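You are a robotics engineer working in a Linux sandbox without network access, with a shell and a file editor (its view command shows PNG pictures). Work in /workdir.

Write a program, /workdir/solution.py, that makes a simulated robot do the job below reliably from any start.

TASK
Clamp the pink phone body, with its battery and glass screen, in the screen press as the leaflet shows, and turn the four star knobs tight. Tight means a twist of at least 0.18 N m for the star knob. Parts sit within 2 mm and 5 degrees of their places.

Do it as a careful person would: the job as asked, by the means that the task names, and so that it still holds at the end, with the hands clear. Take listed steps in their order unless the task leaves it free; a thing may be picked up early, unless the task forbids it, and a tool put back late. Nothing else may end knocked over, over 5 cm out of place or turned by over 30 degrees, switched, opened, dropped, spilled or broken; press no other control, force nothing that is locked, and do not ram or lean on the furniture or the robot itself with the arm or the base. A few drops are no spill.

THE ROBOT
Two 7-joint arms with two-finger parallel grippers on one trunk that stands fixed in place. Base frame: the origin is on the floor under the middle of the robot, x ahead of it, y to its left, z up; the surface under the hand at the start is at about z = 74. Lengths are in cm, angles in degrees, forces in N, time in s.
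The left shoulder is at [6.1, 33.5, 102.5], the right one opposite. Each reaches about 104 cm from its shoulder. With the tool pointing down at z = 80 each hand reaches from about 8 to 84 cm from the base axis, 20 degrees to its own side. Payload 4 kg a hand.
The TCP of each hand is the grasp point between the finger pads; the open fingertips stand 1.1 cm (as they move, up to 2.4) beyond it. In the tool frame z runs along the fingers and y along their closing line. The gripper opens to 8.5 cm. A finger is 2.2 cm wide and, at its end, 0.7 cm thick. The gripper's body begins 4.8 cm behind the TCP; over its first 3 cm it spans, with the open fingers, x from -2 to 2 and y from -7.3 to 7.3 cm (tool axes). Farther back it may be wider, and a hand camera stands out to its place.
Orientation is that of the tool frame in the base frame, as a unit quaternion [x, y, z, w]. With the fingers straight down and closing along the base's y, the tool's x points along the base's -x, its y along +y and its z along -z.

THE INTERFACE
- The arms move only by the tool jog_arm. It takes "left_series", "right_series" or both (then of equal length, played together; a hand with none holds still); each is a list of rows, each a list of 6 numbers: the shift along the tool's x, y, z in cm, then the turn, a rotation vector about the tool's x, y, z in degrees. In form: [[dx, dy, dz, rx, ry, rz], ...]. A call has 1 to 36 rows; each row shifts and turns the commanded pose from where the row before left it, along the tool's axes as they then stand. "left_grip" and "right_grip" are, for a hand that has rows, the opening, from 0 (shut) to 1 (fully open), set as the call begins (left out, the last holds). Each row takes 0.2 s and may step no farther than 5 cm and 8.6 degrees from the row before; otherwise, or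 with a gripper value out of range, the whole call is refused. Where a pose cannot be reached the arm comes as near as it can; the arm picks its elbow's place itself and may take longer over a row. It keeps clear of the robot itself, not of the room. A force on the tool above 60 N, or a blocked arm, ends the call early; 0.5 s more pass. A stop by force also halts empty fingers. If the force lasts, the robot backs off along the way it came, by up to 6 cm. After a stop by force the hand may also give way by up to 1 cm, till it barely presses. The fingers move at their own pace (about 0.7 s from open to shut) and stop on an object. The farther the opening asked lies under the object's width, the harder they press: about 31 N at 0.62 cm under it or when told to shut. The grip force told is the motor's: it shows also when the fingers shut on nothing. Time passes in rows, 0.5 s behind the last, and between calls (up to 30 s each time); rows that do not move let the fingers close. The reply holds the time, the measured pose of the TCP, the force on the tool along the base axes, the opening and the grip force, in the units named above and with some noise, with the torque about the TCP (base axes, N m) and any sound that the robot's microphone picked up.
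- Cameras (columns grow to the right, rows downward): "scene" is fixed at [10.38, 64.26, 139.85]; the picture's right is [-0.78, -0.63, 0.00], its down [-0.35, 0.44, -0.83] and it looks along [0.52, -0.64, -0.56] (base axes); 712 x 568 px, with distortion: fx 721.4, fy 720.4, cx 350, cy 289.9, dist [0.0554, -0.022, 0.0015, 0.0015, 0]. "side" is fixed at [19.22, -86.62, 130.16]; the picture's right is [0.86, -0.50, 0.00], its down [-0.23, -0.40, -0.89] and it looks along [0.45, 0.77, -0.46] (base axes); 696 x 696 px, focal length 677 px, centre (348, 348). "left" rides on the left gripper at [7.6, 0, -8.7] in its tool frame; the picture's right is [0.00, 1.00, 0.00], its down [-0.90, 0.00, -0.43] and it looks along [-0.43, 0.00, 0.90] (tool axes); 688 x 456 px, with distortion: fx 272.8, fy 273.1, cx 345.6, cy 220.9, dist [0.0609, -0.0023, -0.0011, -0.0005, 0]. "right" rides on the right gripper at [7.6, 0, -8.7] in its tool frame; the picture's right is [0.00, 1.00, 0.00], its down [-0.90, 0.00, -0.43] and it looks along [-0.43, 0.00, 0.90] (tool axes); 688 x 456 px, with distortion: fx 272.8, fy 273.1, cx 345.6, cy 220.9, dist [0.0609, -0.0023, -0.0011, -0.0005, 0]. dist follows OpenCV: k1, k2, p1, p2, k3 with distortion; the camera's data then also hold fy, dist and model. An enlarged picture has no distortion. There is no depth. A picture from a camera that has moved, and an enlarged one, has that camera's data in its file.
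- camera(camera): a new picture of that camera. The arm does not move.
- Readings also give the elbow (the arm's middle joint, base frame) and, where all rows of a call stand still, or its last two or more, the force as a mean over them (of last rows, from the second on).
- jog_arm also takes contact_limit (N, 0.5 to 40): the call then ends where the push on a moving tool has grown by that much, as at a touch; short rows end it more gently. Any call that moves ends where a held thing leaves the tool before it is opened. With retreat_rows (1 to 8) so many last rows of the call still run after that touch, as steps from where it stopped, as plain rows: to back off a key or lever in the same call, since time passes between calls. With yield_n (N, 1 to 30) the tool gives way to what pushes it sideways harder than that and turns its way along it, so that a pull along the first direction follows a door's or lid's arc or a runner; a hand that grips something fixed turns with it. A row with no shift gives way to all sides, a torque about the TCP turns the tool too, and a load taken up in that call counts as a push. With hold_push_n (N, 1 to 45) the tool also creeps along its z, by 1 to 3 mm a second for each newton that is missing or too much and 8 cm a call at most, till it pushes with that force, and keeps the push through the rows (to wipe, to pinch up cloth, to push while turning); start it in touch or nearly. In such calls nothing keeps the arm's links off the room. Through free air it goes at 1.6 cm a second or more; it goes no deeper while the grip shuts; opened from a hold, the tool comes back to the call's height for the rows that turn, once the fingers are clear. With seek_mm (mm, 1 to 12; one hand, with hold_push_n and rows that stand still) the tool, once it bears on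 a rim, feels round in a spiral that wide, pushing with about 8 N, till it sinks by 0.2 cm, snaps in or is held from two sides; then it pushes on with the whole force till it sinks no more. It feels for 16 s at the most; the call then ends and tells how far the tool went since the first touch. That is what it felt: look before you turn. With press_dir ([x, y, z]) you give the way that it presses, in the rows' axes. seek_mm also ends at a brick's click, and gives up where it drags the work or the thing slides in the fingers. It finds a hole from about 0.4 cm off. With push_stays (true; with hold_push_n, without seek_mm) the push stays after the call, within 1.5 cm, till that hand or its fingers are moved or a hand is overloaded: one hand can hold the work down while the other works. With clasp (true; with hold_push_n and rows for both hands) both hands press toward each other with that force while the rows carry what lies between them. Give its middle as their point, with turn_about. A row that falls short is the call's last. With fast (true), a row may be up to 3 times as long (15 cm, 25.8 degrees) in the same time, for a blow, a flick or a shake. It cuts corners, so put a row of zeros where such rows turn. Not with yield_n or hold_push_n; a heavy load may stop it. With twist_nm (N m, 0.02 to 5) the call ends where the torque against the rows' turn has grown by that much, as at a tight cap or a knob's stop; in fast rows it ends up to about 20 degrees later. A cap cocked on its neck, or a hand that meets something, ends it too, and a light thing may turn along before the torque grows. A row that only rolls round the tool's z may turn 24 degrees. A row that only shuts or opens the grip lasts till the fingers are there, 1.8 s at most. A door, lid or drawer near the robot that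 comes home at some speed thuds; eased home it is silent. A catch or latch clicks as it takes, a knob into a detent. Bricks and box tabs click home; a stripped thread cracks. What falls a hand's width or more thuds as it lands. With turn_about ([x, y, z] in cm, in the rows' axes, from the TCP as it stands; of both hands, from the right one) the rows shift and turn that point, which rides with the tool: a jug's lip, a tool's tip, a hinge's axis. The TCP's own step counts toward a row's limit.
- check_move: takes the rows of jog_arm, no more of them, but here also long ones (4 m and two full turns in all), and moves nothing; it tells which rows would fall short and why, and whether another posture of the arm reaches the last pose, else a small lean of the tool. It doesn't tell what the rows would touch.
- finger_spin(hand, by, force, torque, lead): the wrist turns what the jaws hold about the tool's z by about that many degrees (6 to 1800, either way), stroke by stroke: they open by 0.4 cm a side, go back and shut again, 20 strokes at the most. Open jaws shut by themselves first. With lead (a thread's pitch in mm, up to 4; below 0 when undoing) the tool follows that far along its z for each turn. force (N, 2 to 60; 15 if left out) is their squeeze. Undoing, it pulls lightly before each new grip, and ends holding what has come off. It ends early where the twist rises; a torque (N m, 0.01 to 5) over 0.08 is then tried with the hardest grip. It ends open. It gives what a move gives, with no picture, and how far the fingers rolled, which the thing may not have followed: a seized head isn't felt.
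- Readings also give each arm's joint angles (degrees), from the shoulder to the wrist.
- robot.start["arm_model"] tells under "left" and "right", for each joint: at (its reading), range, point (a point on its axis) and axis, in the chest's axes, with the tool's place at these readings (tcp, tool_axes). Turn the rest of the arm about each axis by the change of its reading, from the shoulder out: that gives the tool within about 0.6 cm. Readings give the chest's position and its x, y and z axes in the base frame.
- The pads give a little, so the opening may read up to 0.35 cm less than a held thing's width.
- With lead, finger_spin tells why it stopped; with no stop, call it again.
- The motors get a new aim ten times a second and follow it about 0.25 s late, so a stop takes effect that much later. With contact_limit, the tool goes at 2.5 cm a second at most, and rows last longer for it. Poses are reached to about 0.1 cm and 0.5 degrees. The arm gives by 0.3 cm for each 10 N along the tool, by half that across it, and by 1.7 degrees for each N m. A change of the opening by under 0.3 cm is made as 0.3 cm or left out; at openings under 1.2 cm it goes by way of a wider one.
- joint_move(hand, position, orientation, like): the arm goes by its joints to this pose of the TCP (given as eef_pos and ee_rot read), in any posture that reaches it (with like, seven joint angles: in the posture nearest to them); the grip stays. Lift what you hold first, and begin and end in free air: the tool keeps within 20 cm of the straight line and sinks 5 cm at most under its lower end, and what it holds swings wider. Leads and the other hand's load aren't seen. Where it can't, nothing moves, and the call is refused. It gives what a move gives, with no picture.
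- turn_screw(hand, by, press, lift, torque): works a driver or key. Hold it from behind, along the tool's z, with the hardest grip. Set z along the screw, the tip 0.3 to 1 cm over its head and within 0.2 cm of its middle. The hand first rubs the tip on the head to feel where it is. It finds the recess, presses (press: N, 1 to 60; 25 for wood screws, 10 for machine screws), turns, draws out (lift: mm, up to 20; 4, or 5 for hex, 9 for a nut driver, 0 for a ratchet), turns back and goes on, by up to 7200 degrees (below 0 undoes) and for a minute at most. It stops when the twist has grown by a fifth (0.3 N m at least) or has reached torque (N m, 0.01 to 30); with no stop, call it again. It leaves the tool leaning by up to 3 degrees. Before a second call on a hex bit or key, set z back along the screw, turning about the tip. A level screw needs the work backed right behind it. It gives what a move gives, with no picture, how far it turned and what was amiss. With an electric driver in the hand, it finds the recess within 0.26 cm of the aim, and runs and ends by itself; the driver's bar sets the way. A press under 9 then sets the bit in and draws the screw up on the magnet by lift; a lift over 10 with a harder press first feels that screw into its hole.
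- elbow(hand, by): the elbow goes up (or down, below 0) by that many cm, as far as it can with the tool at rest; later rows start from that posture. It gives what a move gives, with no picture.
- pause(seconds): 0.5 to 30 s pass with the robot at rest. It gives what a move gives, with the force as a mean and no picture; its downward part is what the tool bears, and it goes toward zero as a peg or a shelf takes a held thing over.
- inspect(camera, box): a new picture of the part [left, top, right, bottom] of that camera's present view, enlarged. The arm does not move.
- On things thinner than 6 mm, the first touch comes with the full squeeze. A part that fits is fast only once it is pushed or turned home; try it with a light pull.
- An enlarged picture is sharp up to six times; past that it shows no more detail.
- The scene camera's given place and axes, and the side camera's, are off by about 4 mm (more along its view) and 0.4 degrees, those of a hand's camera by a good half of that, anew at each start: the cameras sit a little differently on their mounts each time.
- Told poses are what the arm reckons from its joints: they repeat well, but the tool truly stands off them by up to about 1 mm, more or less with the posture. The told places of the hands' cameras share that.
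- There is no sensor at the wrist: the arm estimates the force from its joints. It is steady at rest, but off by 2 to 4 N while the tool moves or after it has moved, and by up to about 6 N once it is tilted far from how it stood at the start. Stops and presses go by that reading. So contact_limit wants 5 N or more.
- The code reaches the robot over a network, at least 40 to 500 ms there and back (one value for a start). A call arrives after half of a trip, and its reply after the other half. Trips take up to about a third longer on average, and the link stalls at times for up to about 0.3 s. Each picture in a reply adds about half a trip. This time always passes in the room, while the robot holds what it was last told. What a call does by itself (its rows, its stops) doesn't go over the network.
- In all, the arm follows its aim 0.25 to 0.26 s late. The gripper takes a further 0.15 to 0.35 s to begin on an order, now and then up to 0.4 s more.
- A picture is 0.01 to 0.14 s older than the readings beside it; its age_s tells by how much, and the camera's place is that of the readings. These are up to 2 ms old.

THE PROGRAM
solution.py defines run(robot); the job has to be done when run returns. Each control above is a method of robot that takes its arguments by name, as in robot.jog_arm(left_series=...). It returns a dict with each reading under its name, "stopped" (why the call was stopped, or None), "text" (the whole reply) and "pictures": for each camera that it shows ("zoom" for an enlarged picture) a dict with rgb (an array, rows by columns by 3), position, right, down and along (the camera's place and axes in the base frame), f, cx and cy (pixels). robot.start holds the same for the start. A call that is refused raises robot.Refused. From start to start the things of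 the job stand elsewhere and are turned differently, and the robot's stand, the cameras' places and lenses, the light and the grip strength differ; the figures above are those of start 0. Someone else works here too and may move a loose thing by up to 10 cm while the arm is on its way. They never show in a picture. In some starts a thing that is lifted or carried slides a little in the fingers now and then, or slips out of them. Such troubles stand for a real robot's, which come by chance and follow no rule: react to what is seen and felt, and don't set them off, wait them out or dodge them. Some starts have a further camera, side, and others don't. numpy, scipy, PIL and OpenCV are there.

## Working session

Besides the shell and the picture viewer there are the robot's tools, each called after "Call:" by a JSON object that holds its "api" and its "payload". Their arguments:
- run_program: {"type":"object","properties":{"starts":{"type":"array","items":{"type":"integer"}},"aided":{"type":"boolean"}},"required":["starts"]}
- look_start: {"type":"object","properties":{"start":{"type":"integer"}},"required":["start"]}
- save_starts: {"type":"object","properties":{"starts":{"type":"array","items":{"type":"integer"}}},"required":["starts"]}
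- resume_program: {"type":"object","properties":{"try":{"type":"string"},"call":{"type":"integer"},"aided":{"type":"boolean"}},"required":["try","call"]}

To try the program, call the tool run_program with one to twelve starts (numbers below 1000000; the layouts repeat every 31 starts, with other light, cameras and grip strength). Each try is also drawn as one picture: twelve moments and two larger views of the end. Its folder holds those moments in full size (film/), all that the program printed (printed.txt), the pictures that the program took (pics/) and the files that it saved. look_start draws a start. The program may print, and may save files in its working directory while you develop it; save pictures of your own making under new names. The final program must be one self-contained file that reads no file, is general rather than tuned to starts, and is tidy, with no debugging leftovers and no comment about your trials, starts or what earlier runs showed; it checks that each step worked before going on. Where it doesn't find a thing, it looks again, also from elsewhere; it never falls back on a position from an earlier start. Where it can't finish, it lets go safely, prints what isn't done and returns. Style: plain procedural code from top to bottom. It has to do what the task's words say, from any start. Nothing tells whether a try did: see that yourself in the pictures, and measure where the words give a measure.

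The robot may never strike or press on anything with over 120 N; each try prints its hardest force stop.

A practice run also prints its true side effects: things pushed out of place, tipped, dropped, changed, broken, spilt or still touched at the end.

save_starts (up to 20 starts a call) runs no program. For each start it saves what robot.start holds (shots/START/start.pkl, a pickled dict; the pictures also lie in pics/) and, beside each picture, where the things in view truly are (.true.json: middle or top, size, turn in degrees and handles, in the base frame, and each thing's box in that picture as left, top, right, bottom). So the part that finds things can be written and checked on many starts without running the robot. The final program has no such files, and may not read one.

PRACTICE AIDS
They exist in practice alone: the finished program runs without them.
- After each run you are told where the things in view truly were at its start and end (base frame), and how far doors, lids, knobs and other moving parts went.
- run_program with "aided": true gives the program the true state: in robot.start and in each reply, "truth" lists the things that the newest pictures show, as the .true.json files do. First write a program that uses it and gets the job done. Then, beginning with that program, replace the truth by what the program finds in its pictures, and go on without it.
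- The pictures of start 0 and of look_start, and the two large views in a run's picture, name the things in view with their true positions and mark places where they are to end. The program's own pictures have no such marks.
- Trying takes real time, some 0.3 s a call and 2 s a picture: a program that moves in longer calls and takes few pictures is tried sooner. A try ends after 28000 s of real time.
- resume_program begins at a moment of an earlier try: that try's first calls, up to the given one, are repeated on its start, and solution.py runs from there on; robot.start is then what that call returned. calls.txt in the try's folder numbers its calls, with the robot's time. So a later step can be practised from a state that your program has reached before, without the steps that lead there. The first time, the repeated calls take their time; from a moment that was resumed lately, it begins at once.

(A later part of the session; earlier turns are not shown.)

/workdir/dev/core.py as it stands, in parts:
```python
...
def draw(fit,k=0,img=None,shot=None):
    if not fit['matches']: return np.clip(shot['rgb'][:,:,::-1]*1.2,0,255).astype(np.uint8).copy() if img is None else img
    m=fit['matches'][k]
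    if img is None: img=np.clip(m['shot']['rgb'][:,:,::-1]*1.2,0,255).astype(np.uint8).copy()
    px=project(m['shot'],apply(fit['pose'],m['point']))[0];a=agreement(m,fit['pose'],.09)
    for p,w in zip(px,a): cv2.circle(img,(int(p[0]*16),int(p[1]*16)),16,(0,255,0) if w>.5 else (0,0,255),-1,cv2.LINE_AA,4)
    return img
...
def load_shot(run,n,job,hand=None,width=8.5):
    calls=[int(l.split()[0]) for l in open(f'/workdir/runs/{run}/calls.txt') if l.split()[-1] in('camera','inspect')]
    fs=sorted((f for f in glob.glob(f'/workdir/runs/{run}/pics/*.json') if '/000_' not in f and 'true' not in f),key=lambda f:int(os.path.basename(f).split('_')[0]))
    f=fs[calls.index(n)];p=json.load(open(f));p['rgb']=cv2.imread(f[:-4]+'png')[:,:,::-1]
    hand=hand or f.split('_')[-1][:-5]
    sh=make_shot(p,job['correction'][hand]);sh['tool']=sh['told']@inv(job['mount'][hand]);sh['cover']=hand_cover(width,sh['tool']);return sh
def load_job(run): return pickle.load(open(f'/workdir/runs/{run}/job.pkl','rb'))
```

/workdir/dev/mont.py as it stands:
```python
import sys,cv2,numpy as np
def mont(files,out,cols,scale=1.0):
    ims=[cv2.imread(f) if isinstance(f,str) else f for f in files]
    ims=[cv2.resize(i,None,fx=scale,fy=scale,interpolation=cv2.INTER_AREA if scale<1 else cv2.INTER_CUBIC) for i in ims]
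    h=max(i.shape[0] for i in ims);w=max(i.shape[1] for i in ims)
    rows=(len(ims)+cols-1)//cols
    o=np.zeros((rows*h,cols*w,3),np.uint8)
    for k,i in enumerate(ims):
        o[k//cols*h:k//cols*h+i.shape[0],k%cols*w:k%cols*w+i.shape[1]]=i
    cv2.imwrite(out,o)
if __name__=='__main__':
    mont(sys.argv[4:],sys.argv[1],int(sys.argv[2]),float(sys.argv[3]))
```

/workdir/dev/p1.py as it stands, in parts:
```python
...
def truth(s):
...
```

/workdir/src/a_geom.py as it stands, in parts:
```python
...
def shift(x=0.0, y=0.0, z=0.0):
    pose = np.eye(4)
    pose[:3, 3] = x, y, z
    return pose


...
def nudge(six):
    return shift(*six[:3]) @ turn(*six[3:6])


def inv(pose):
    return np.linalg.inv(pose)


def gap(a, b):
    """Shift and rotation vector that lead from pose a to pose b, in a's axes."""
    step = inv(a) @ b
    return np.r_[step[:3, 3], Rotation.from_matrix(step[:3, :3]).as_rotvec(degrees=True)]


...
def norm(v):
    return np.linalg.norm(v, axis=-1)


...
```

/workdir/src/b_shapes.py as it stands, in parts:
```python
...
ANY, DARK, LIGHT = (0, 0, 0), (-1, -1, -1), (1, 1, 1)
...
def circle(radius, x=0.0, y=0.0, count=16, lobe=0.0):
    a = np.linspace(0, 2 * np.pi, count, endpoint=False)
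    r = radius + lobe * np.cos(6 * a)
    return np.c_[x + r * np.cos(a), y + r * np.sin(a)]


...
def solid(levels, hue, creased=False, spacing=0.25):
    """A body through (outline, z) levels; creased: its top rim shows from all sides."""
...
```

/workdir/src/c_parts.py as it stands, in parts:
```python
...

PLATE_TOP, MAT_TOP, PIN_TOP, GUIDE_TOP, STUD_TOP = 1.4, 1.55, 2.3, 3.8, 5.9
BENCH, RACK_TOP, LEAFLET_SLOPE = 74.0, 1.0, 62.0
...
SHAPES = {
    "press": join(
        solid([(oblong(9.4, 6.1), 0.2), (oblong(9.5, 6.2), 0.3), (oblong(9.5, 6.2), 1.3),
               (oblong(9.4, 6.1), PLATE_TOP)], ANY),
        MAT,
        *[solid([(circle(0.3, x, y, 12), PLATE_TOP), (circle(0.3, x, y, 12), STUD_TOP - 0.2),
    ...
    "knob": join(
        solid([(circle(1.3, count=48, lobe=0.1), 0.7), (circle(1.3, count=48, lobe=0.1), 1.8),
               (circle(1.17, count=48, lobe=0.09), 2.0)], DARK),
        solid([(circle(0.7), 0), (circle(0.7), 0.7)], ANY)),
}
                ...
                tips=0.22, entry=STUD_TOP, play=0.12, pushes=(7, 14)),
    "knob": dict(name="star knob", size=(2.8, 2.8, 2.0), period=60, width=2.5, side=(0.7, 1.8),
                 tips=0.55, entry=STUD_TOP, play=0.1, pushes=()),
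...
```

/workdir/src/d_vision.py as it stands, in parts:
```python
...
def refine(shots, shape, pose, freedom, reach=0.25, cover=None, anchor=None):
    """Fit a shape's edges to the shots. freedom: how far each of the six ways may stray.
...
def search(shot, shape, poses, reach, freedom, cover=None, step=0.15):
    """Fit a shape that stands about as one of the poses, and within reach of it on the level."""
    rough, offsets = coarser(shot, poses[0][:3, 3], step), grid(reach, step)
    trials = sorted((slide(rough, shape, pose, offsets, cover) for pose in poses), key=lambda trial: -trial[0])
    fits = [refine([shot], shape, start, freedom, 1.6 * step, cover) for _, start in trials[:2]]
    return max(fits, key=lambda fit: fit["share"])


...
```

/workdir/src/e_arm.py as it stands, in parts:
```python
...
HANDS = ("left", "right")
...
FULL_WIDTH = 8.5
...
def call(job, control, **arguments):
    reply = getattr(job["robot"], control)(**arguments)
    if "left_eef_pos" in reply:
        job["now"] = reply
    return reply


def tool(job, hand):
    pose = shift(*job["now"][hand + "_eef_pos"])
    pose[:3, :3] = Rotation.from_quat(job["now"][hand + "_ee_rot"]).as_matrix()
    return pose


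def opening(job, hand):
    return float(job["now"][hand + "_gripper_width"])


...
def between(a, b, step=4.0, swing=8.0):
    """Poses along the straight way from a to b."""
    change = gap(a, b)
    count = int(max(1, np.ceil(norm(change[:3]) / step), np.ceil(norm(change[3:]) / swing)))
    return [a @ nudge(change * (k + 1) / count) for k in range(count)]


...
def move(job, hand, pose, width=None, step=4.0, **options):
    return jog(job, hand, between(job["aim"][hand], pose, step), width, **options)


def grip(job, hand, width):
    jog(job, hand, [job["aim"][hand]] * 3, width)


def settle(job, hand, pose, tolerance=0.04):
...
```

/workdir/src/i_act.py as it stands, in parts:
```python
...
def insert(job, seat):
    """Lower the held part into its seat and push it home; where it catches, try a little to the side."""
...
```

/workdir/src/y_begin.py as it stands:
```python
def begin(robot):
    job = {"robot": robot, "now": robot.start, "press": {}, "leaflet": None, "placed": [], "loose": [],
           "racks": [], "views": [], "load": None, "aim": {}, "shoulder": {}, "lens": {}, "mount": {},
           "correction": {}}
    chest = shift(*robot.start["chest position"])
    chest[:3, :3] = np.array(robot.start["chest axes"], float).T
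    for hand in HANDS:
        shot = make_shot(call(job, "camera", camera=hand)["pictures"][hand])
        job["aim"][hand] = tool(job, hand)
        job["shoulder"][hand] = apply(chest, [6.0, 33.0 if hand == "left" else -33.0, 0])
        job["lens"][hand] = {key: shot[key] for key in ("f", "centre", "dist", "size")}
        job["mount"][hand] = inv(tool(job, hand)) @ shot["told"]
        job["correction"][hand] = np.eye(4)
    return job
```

```bash
cd /workdir && cat dev/p1.py dev/leaf.py dev/p4.py dev/t2.py dev/t3.py; cat runs/008_start0/printed.txt | cut -c1-260 | head -60; python -c "
import json;d=json.load(open('shots/0/pics/000_scene.true.json'));print(json.dumps(d)[:2500])"
```

```text
from core import *
from leaf import BASES
def truth(s):
    T={}
    for f in glob.glob(f'shots/{s}/pics/*.true.json'):
        for t in json.load(open(f))['things']: T[(t['name'],tuple(t['centre']))]=t
    out=[]
    for t in T.values():
        for kind,spec in KINDS.items():
            if spec['name'] in t['name']: out.append({'kind':kind,'pose':shift(*t['centre'][:2],t['foot_top_z'][0])@turn(z=t['yaw']+{'bar':90,'knob':30}.get(kind,0))})
    return out
if __name__=='__main__':
  H={}
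  for s in range(22):
    d=pickle.load(open(f'shots/{s}/start.pkl','rb'));P0=shift(*BASES[s],74)@turn(z=-90)
    T=truth(s)+[{'kind':'press','pose':P0}]
    for c in ('left','right'):
        sh=make_shot(d['pictures'][c]);sh['cover']=hand_cover(8.5,tool_of(d,c))
        for p in T:
            seen=visible(sh,SKINS[p['kind']],p['pose'])
            if seen['length'].sum()<7: continue
            px,n,sc=outline_in(sh,seen,p['pose']);rgb=np.median(sample(sh['rgb'],(px-.35*sc[:,None]*n)[None])[0],0)
            r,g,b=np.log(rgb+12);u,v=r-g,(r+g-2*b)/3**.5
            H.setdefault(p['kind'],[]).append((np.degrees(np.arctan2(v,u))%360 if p['kind'] in('foam','plate') else np.degrees(np.arctan2(v,u)),np.hypot(u,v),rgb.max()))
  for k,v in H.items(): print(k,len(v),np.percentile(v,(2,15,50,85,98),axis=0).T.round(2).tolist())
from core import *
BASES={0:(60.5,0),1:(65.5,-5),2:(65.5,10),3:(65.5,0),4:(65.5,5),5:(60.5,10),6:(60.5,15),7:(60.5,10),8:(60.5,-5),9:(60.5,10),10:(70.5,-5),11:(65.5,5),12:(60.5,0),13:(60.5,0),14:(60.5,10),15:(60.5,10),16:(65.5,-5),17:(65.5,-5),18:(60.5,-5),19:(60.5,-5),20:(60.5,10),21:(65.5,5)}
if __name__=='__main__':
  ims=[]
  for s in range(22):
    d=pickle.load(open(f'shots/{s}/start.pkl','rb'));cams=d['pictures']
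    c=cams['scene'] if cams['scene']['position'][1]<0 else cams['side']
    sh=make_shot(c);P0=shift(*BASES[s],74)@turn(z=-90)
    img=c['rgb'][:,:,::-1].copy()
    def poly(P,col): cv2.polylines(img,[np.round(project(sh,apply(P0,P))[0]).astype(np.int32)],True,col,1)
    poly([[21,19.2,0],[21,32,27.2],[-21,32,27.2],[-21,19.2,0]],(0,0,255))
    poly([[21,19.2,0],[21,38,0],[60,38,0]],(255,0,0))
    poly(ring(oblong(9.5,6.2),1.2),(0,255,0))
    poly(ring(oblong(9,5,0,53,-5.5),6.9),(0,255,255))
    u,v=project(sh,apply(P0,[20,12,8]))[0].astype(int)
    ims.append(cv2.getRectSubPix(img,(400,400),(float(u),float(v))))
  mont(ims[:20],'view/a.png',5)
from p1 import *
LEAF={1:(-8.7,18),10:(6.8,17.5),11:(-4.7,20),16:(-4,20),14:(2.5,21),15:(2,19.6),17:(1,19),3:(-1.5,19)}
def fake(s):
    P0=shift(*BASES[s],74)@turn(z=-90)
    job={'press':dict.fromkeys(HANDS,P0),'leaflet':P0@shift(*LEAF.get(s,(0,19.2))),'placed':[],'loose':truth(s),'racks':[],'load':None,'shoulder':{'left':np.array([6,33,102.5]),'right':np.array([6,-33,102.5])}}
    job['racks']=[obstacle(p['pose'],-3.8,3.8,-5.5,5.5,-2,-.2) for p in job['loose'] if p['kind'] in ON_RACKS]
    return job
if __name__=='__main__':
  for s in eval(sys.argv[1]):
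    job=fake(s);out=[];t=time.time()
    for kind in KINDS:
        for _ in range(10):
            if not free_seats(job,kind): break
            parts=[p for p in job['loose'] if p['kind']==kind]
            seated=seatings(job,kind)
            if not seated: out.append(kind+' NOSEAT')
            if not parts: job['placed'].append((kind,free_seats(job,kind)[0]));continue
            plans=[p for p in (plan(job,q,seated) for q in parts) if p]
            if not plans: out.append('%s NOPLAN %s'%(kind,[(q['pose'][:2,3],round(yaw_of(q['pose']))) for q in parts]));break
            p=min(plans,key=lambda p:p['effort'])
            out.append('%s%s%d%s%s'%(kind[:2],p['hand'][0].upper(),p['grasp']['lean'],'*' if 'spot' in p else '','~%.1f'%p['width'] if abs(p['width']-KINDS[kind]['width']-1.4)>.01 else ''))
            if 'spot' in p: p['part']['pose']=p['spot']
            else: job['loose']=[q for q in job['loose'] if q is not p['part']];job['placed'].append((kind,p['seat']))
    print(s,BASES[s],round(time.time()-t),' '.join(out),flush=True)
from p1 import *
ims=[]
for s,n in((0,40),(2,41),(10,40)):
    run=f'009_start{s}';job=load_job(run);sh=load_shot(run,n,job)
    B=[p for p in truth(s) if p['kind']=='battery'][0]['pose']
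    for sc,P in proposals(sh,'battery',apply(job['press']['left'],(-20,0,1)),28):
        f=search(sh,SHAPES['battery'],turned(P,(-3,0,3,177,180,183)),1.5,LYING,None,.2)
        print(s,round(sc,2),gap(B,P)[[0,1,5]],gap(B,f['pose'])[[0,1,2,5]],np.array([f['share'],f['weakest'],tone_share(sh,'battery',f['pose'])]))
    f=refine([sh],SHAPES['battery'],B,LYING);print('true',f['share'],f['weakest'],tone_share(sh,'battery',f['pose']))
    ims.append(draw(f))
mont(ims,'view/a.png',3,.8)
from p1 import *
from dims import dims
job=load_job('007_start0')
v=pickle.load(open('runs/004_start0/views.pkl','rb'))
K=[p['pose'] for p in truth(0) if p['kind']=='knob']
obs=[]
def add(sh,P,reach=.6):
    f=search(sh,SHAPES['knob'],turned(P,range(0,60,6)),reach,(.3,.3,.1,.2,.2,5));obs.append([sh,f['pose'],level(f['pose'],P[2,3])]);print(f['share'])
for k in('knob_70','knob_top'):
    sh=make_shot(v[k],job['correction']['left']);P=[P for P in K if in_view(sh,P[:3,3])][0];add(sh,shift(z=-.09)@P)
for n in(272,312):
    f=f'runs/008_start0/pics/{n}_zoom.json';p=json.load(open(f));p['rgb']=cv2.imread(f[:-4]+'png')[:,:,::-1]
    sh=make_shot(p,job['correction']['right']);P=[P for P in K if in_view(sh,P[:3,3])][0];add(sh,shift(z=-.09)@P)
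for run,ns in(('009_start0',(52,53,54)),('009_start10',(52,53,54,55))):
    j=load_job(run)
    for n in ns:
        sh=load_shot(run,n,j,'right');P=min((p['pose'] for p in j['loose'] if p['kind']=='knob'),key=lambda P:norm(project(sh,P[:3,3])[0]-sh['size']/2));add(sh,P)
def make(r,l,z0,z1,r2,l2,h):
    return join(solid([(circle(r,count=48,lobe=l),z0),(circle(r,count=48,lobe=l),z1),(circle(r2,count=48,lobe=l2),2.0)],DARK),solid([(circle(h),0),(circle(h),.7)],ANY))
fits=dims(make,dict(r=1.3,l=.1,z0=.7,z1=1.8,r2=1.17,l2=.09,h=.7),obs,(.3,.3,.05,.2,.2,5),6)
mont([draw(f) for f in fits[:6]],'view/a.png',3,.8)
[0 0s] PICK knob right 120 0
[2 331s] seen [ 0.114 -0.013  0.067 -0.002  0.003 -6.768] 0.281
[9 339s] gripped 2.77 26.7 [1. 0. 2.] [ 0.047 -0.04   0.004  0.281 -0.429  0.02 ] [ 0.047 -0.081 -0.006  0.281 -0.429  0.02 ]
[11 340s] held [-0.077  0.02  -0.007 -0.291  0.402  0.877] 0.354 12.196 2.77
[13 344s] held [ 0.085  0.016 -0.021 -0.532  0.442 -1.025] 0.34 12.431 2.77
[14 344s] press [-0.013  0.017  0.035 -0.049 -0.089 -0.145] 0.759 142.386
[19 349s] hover [-0.04  -0.036  0.994 -0.23  -0.092 -0.047] [1.4 0.9 1.6]
[20 351s]    <jog_arm> stopped in row 6 (right hand): the force on the tool changed by as much as was asked; the commanded pose now lies on the row's line, as far along as the tool got
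[20 351s] down [ 0.011 -0.028  0.594] [1.7 1.9 3.6] [-0.23, 0.25, 0.17] 2.77 -15.8
[21 351s] held [-0.013  0.007 -0.018 -0.414  0.479 -2.136] 0.352 11.518 2.77
['clock: 374.0', 'fingers rolled: 360.0', 'strokes: 3'] None
[22 374s] spun [0.091 0.083 0.556] [2.4 0.4 1. ] [-0.11, 0.42, 0.11] 4.1 -161.7
['clock: 434.0', 'fingers rolled: 720.0', 'strokes: 5'] None
[24 434s] spun [0.053 0.059 0.565] [2.3 1.3 1. ] [-0.15, 0.4, -0.02] 4.07 -158.7
['clock: 495.7', 'fingers rolled: 730.0', 'strokes: 5'] None
[26 496s] spun [0.088 0.007 0.515] [ 1.3 -1.1  0. ] [0.22, 0.21, 0.04] 4.07 -166.8
['clock: 569.1', 'fingers rolled: 900.0', 'strokes: 6'] None
[28 569s] spun [0.094 0.01  0.374] [1.3 0.5 2.1] [-0.17, 0.21, 0.07] 4.07 -167.6
['clock: 602.0', 'fingers rolled: 360.0', 'strokes: 3'] None
[30 602s] spun [0.038 0.114 0.333] [2.2 1.9 0.5] [-0.29, 0.45, 0.1] 4.07 -167.8
[32 604s] open [0.038 0.114 0.333] [2.3 1.9 0.5] [-0.29, 0.46, 0.09] 3.61 -167.8
[34 605s] PICK knob right 180 0
[36 612s] seen [  0.099   0.027   0.098   0.007  -0.003 -10.468] 0.313
[43 620s] gripped 2.77 25.1 [ 1.3 -0.1  0.8] [ 0.021  0.094 -0.015 -0.457 -0.038 -0.11 ] [ 0.01   0.102 -0.025 -0.152  0.447 -0.11 ]
[45 622s] held [-0.036 -0.175 -0.019 -1.06  -0.133 -2.917] 0.339 11.366 2.77
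[47 624s] held [-0.005 -0.009  0.016 -1.615 -0.218 -6.45 ] 0.489 11.335 2.77
[48 624s] press [-0.018 -0.04   0.004  0.07  -0.016 -0.054] 0.587 155.133
[53 630s] hover [0.011 0.065 1.006 0.162 0.009 0.139] [ 1.8 -1.2  5. ]
[54 632s]    <jog_arm> stopped in row 6 (right hand): the force on the tool changed by as much as was asked; the commanded pose now lies on the row's line, as far along as the tool got
[54 632s] down [0.01  0.026 0.916] [2.  0.4 3.7] [-0.2, 0.36, 0.07] 2.77 13.1
[55 632s] held [-0.064  0.    -0.01  -0.288 -0.488 -4.193] 0.722 11.295 2.77
[56 635s]    <jog_arm> stopped in row 5 (right hand): the torque grew by the amount asked; the commanded pose is now the measured one
[56 635s] stroke 160 True [-0.067  0.203  0.88 ] [ 1.4 -0.5  2.2] [0.11, 0.19, -0.04] 2.74 -43.9
[57 637s] more [-0.061  0.209  0.881] [-0.6  0.8  1.3] [0.13, 0.08, 0.0] 2.74 -44.4
[58 638s] more [-0.059  0.21   0.871] [-1.4  1.  -0.9] [0.13, 0.03, -0.04] 2.74 -45.4
[59 640s] more [-0.058  0.208  0.871] [-2.5  2.1 -0.5] [-0.03, -0.11, 0.05] 2.74 -46.2
[60 641s] more [-0.051  0.218  0.872] [-1.2  1.  -2.3] [0.15, 0.18, 0.09] 2.74 -47.1
[61 642s] more [-0.055  0.211  0.871] [-1.1  1.1 -1.9] [0.11, 0.34, 0.05] 2.74 -48.1
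[62 644s] more [-0.055  0.226  0.872] [-1.   0.9 -2.8] [0.2, 0.13, 0.16] 2.74 -49.2
[63 645s] open [-0.016  0.144  0.992] [0.4 0.7 1.4] [-0.05, 0.12, 0.09] 3.61 -49.2
{"time_s": 0.0, "things": [{"name": "corner guide", "centre": [84.9, -25.9, 75.2], "size": [2.6, 2.6, 2.4], "yaw": -129.0, "tilt": 0, "foot_top_z": [74.0, 76.4], "box": [334, 223, 348, 241]}, {"name": "corner guide", "centre": [75.4, 3.4, 75.2], "size": [2.6, 2.6, 2.4], "yaw": 148.0, "tilt": 0, "foot_top_z": [74.0, 76.4], "box": [258, 311, 277, 335]}, {"name": "corner guide", "centre": [72.1, -11.4, 75.2], "size": [2.6, 2.6, 2.4], "yaw": 104.0, "tilt": 0, "foot_top_z": [74.0, 76.4], "box": [334, 279, 355, 300]}, {"name": "corner guide", "centre": [49.2, -25.5, 75.2], "size": [2.6, 2.6, 2.4], "yaw": 4.0, "tilt": 0, "foot_top_z": [74.0, 76.4], "box": [499, 288, 518, 313]}, {"name": "pink phone body", "centre": [42.9, 14.2, 75.3], "size": [12.4, 5.8, 0.7], "yaw": 25.0, "tilt": 0, "foot_top_z": [75.0, 75.7], "box": [344, 436, 454, 494]}, {"name": "slim battery", "centre": [46.6, 6.0, 75.2], "size": [7.0, 4.0, 0.4], "yaw": 25.0, "tilt": 0, "foot_top_z": [75.0, 75.4], "box": [383, 399, 441, 431]}, {"name": "glass screen", "centre": [65.5, 28.4, 75.1], "size": [12.4, 5.8, 0.3], "yaw": -8.0, "tilt": 0, "foot_top_z": [75.0, 75.3], "box": [138, 411, 230, 488]}, {"name": "foam pad", "centre": [64.3, 19.5, 75.3], "size": [12.3, 5.7, 0.6], "yaw": -8.0, "tilt": 0, "foot_top_z": [75.0, 75.6], "box": [199, 378, 287, 447]}, {"name": "pressure plate", "centre": [57.4, -20.0, 74.5], "size": [12.4, 5.8, 1.0], "yaw": -81.0, "tilt": 0, "foot_top_z": [74.0, 75.0], "box": [417, 276, 479, 327]}, {"name": "cross bar", "centre": [69.1, -26.4, 74.5], "size": [1.8, 12.0, 1.0], "yaw": -89.0, "tilt": 0, "foot_top_z": [74.0, 75.0], "box":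 [381, 249, 443, 277]}, {"name": "cross bar", "centre": [85.5, -37.1, 74.5], "size": [1.8, 12.0, 1.0], "yaw": -4.0, "tilt": 0, "foot_top_z": [74.0, 75.0], "box": [350, 199, 390, 227]}, {"name": "star knob", "centre": [71.9, 10.3, 75.0], "size": [2.8, 2.8, 2.0], "yaw": 109.0, "tilt": 0, "foot_top_z": [74.0, 76.0], "box": [241, 344, 261, 364]}, {"name": "star knob", "centre": [56.1, -35.0, 75.0], "size": [2.8, 2.8, 2.0], "yaw": 80.0, "tilt": 0, "foot_top_z": [74.0, 76.0], "box": [493, 255, 510, 270]}, {"name": "star knob", "centre": [44.8, -16.8, 75.0], "size": [2.8, 2.8, 2.0], "yaw": 60.0, "tilt": 0, "foot_top_z": [74.0, 76.0], "box": [498, 327, 519, 345]}, {"name": "star knob", "centre": [71.6, -20.3, 75.0], "size": [2.8, 2.8, 2.0], "yaw": 20.0, "tilt": 0, "foot_top_z": [74.0, 76.0], "box": [370, 260, 387, 275]}, {"name": "parts rest", "centre": [44.7, 1
```

```bash
cd /workdir && ls view | head -50; ls runs/004_start0/pics | head -60; cat runs/008_start0/printed.txt | cut -c1-260 | sed -n 60,100p; ls runs/008_start0 runs/008_start0/film
```

```text
a.png
b.png
c.png
000_left.json
000_left.png
000_right.json
000_right.png
000_scene.json
000_scene.png
000_side.json
000_side.png
002_left.json
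002_left.png
003_zoom.json
003_zoom.png
004_zoom.json
004_zoom.png
005_zoom.json
005_zoom.png
006_zoom.json
006_zoom.png
007_zoom.json
007_zoom.png
008_zoom.json
008_zoom.png
009_zoom.json
009_zoom.png
011_zoom.json
011_zoom.png
012_zoom.json
012_zoom.png
015_left.json
015_left.png
016_zoom.json
016_zoom.png
021_left.json
021_left.png
022_zoom.json
022_zoom.png
025_left.json
025_left.png
027_zoom.json
027_zoom.png
030_left.json
030_left.png
031_zoom.json
031_zoom.png
035_left.json
035_left.png
036_zoom.json
036_zoom.png
040_left.json
040_left.png
041_zoom.json
041_zoom.png
044_left.json
044_left.png
045_zoom.json
045_zoom.png
049_left.json
049_left.png
050_zoom.json
050_zoom.png
runs/008_start0:
calls.txt
dbg_0002_pick_knob.jpg
dbg_0011_held_knob.jpg
dbg_0013_held_knob.jpg
dbg_0014_press.jpg
dbg_0021_held_knob.jpg
dbg_0023_spun.jpg
dbg_0025_spun.jpg
dbg_0027_spun.jpg
dbg_0029_spun.jpg
dbg_0031_spun.jpg
dbg_0034_done.jpg
dbg_0036_pick_knob.jpg
dbg_0045_held_knob.jpg
dbg_0047_held_knob.jpg
dbg_0048_press.jpg
dbg_0055_held_knob.jpg
dbg_0065_done.jpg
film
film.png
pics
printed.txt
solution.py

runs/008_start0/film:
00_0s.png
01_25s.png
02_47s.png
03_76s.png
04_107s.png
05_134s.png
06_163s.png
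07_202s.png
08_256s.png
09_320s.png
10_496s.png
11_647s.png
```

```bash
cd /workdir && python dev/mont.py view/a.png 3 0.9 runs/004_start0/pics/003_zoom.png runs/004_start0/pics/004_zoom.png runs/004_start0/pics/005_zoom.png runs/004_start0/pics/006_zoom.png runs/004_start0/pics/007_zoom.png runs/004_start0/pics/008_zoom.png; python dev/mont.py view/b.png 3 0.8 runs/008_start0/dbg_0014_press.jpg runs/008_start0/dbg_0021_held_knob.jpg runs/008_start0/dbg_0031_spun.jpg runs/008_start0/dbg_0034_done.jpg runs/008_start0/dbg_0055_held_knob.jpg runs/008_start0/dbg_0065_done.jpg
```

```text
(no output)
```

View /workdir/view/a.png

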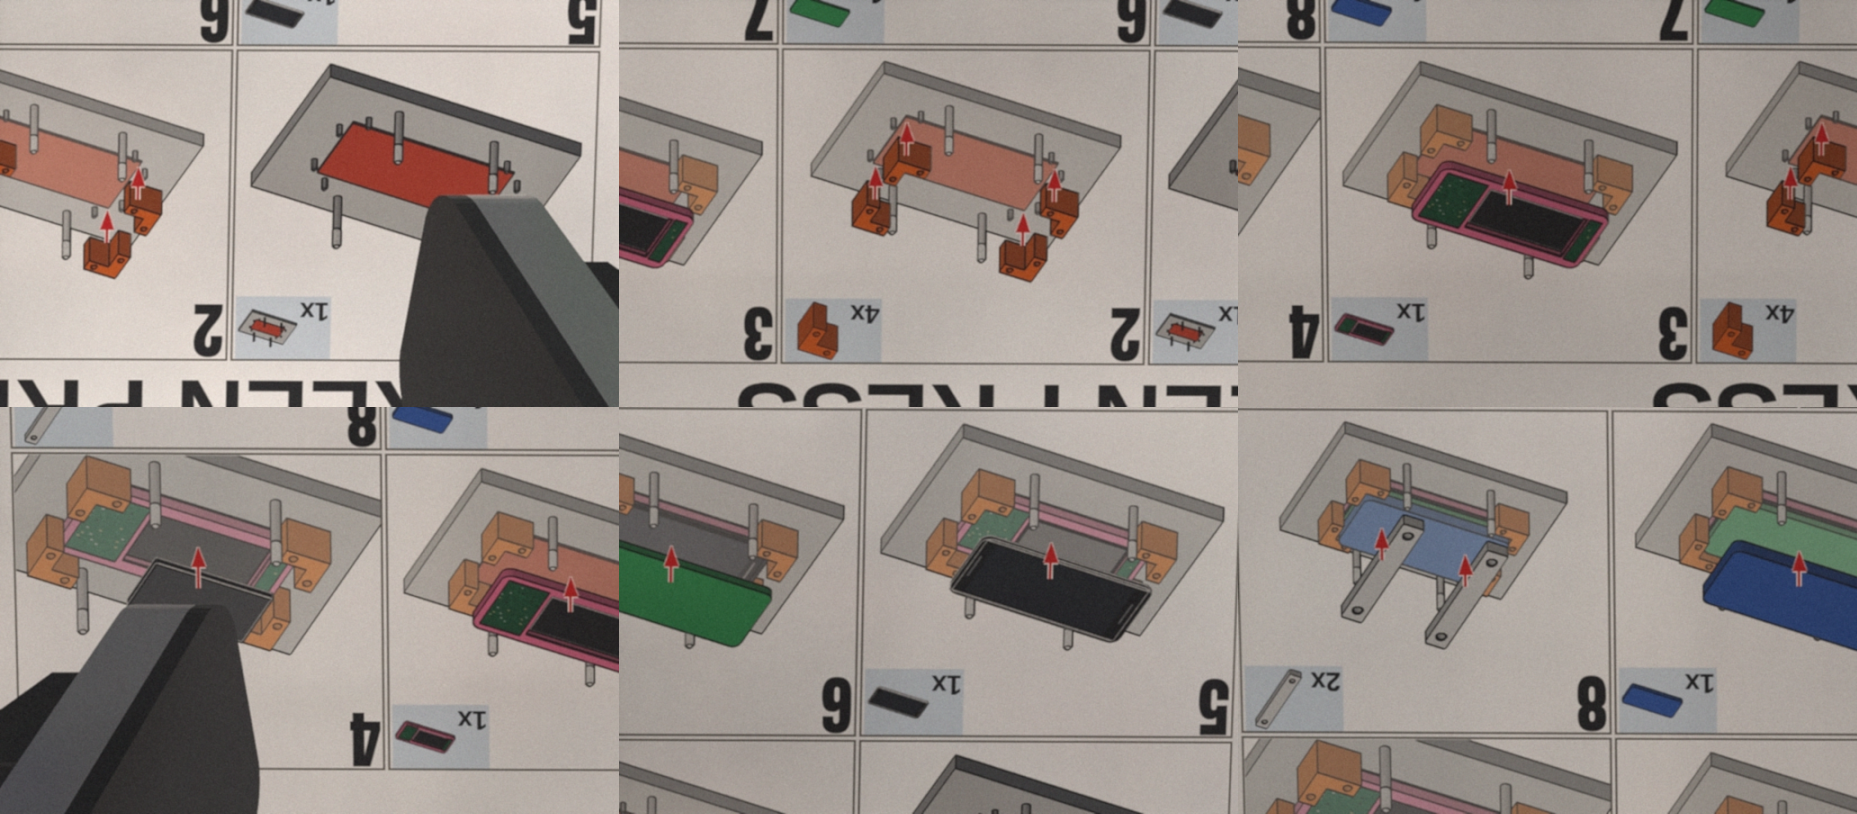

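View /workdir/view/b.png

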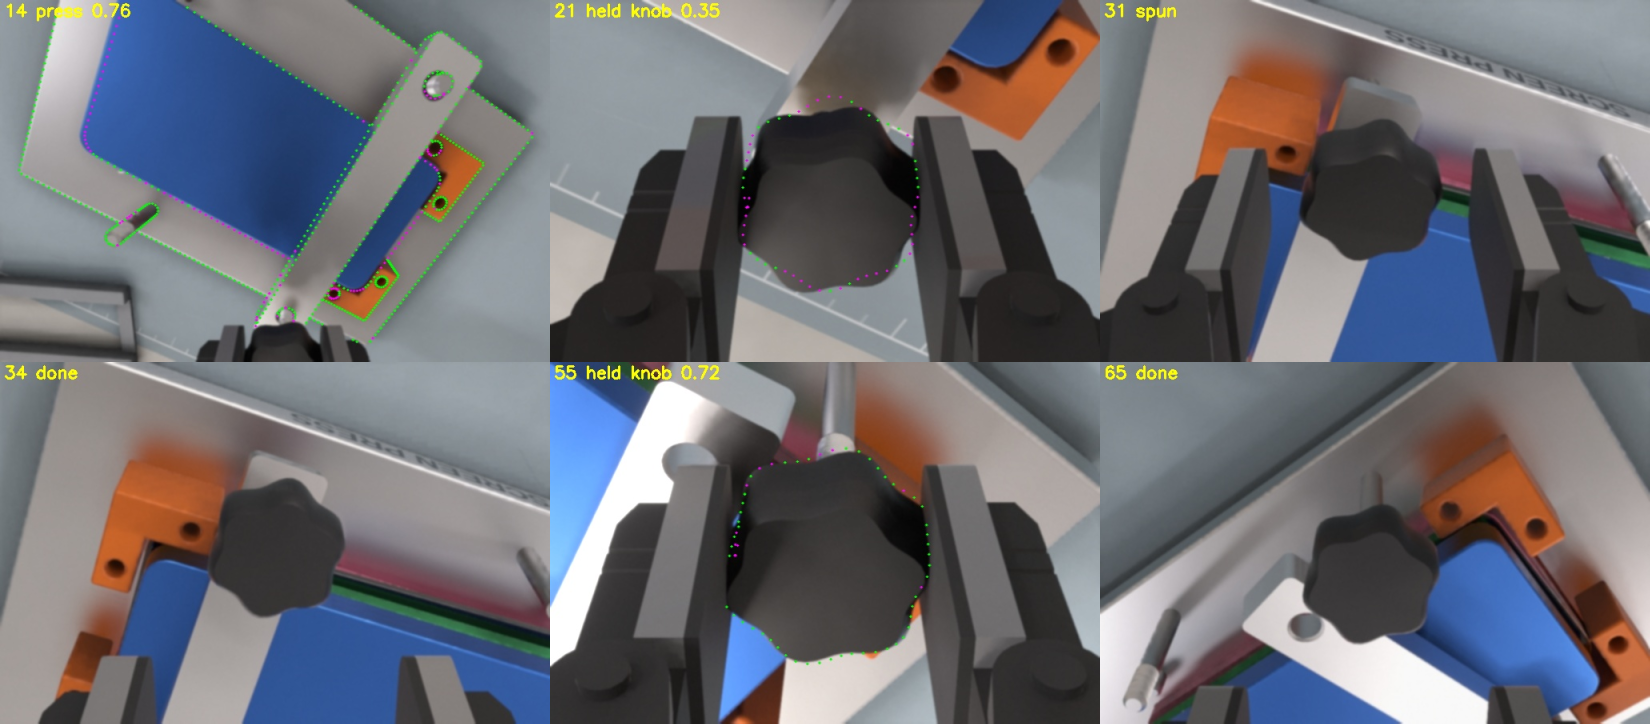

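```bash
cd /workdir && python - <<'EOF'
import re
def sub(f,a,b):
    s=open(f).read(); assert s.count(a)==1,(f,a,s.count(a)); open(f,'w').write(s.replace(a,b))
open('dev/ed.py','w').write('''def sub(f,a,b):
    f='/workdir/src/'+f if '/' not in f else f
    s=open(f).read(); assert s.count(a)==1,(f,a,s.count(a)); open(f,'w').write(s.replace(a,b))
def fn(f,name,text):
    import re
    f='/workdir/src/'+f
    s=open(f).read(); m=re.search(r'^def %s\\(.*?\\n\\n\\n'%name,s,re.S|re.M); assert m,name
    open(f,'w').write(s[:m.start()]+(text.strip('\\n')+'\\n\\n\\n' if text.strip() else '')+s[m.end():])
''')
import sys;sys.path.insert(0,'dev')
from ed import *
sub('c_parts.py','1.4, 1.55, 2.3','1.4, 1.6, 2.3')
sub('c_parts.py','''        solid([(circle(1.3, count=48, lobe=0.1), 0.7), (circle(1.3, count=48, lobe=0.1), 1.8),
               (circle(1.17, count=48, lobe=0.09), 2.0)], DARK),
        solid([(circle(0.7), 0), (circle(0.7), 0.7)], ANY)),''','''        solid([(circle(1.345, count=48, lobe=0.11), 0.9), (circle(1.345, count=48, lobe=0.11), 1.75),
               (circle(1.22, count=48, lobe=0.1), 2.0)], DARK),
        solid([(circle(0.71), 0), (circle(0.71), 0.9)], ANY)),''')
sub('c_parts.py','side=(0.7, 1.8)','side=(0.9, 1.75)')
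fn('e_arm.py','jog','''
def follow(job, hand, way, stopped, touching):
    """Keep track of the commanded pose, from which rows count; the readings scatter round it."""
    aim, measured = way[-1], tool(job, hand)
    off, gone = gap(aim, measured), gap(way[0], aim)
    if stopped and touching and "row's line" in stopped:
        line = [way[0]] + [p for a, b in zip(way, way[1:]) for p in between(a, b, 0.02, 0.5)]
        aim, doubt = min(line, key=lambda p: norm(gap(p, measured) * (1, 1, 1, 0.05, 0.05, 0.05))), 1.0
    elif stopped or norm(off[:3]) > 0.8 + touching or norm(off[3:]) > 3 + 3 * touching:
        aim, doubt, stopped = measured, 4.0, stopped or "fell short"
    else:
        doubt = job["doubt"][hand] + 0.03 + (0.08 * norm(gone[:3])) ** 2 + (0.015 * norm(gone[3:])) ** 2
        if not touching:
            doubt /= doubt + 1
            aim = aim @ nudge(np.r_[doubt * off[:3], 0.4 * doubt * off[3:]])
    job["aim"][hand], job["doubt"][hand] = aim, doubt
    return stopped


def jog(job, hand, poses, width=None, touching=False, **options):
    """Lead the hand through the poses. Gives the reason if it was stopped."""
    if width is not None:
        options[hand + "_grip"] = float(np.clip(width / FULL_WIDTH, 0, 1))
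    for first in range(0, len(poses), 36):
        way = [job["aim"][hand]] + poses[first:first + 36]
        options[hand + "_series"] = [gap(a, b).round(4).tolist() for a, b in zip(way, way[1:])]
        stopped = call(job, "jog_arm", **options)["stopped"]
        stopped = follow(job, hand, way, stopped, touching or "contact_limit" in options)
        load = job["load"]
        if load and load["hand"] == hand and opening(job, hand) < load["least"]:
            raise Slipped
        if stopped:
            return stopped
    return None
''')
fn('e_arm.py','grip','''
def grip(job, hand, width):
    jog(job, hand, [job["aim"][hand]] * 3, width, touching=True)
''')
fn('e_arm.py','settle','''
def settle(job, hand, pose, heights=(0.7, 0.4, 0.2, 0.0)):
    """Come down on the pose in short moves, each of which corrects the aim."""
    for height in heights:
        move(job, hand, shift(z=height) @ pose, step=0.4)
''')
sub('y_begin.py','"correction": {}}','"correction": {}, "doubt": dict.fromkeys(HANDS, 1.0)}')
EOF
cat > dev/t4.py <<'EOF'
from p1 import *
job=load_job('009_start0');ims=[]
sh0=load_shot('009_start0',193,job,'left',4.0)
B=[p for p in truth(0) if p['kind']=='battery'][0]['pose']
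f=search(sh0,SHAPES['battery'],[shift(z=1.9)@B],.5,(.2,.2,.1,1.5,1.5,2));L=inv(sh0['tool'])@f['pose'];ims.append(draw(f));print(f['share'])
sh=load_shot('009_start0',195,job,'left',4.0);P=sh['tool']@L
for fr,r in(((.2,.2,.1,1.5,1.5,2),.25),((.03,.03,.02,.3,.3,.5),.08)):
    f=refine([sh],SHAPES['battery'],P,fr,r);print(gap(P,f['pose']),f['share'],f['weakest']);ims.append(draw(f))
mont(ims,'view/a.png',3,.9)
EOF
python dev/t4.py
```

```text
0.93038122740346
[-0.189  0.007 -0.058 -0.042 -2.426 -0.182] 0.7930826752425361 0.7309678074969176
[-0.005  0.001 -0.005 -0.081 -0.063  0.017] 0.7737831811906535 0.5824300017183462
```

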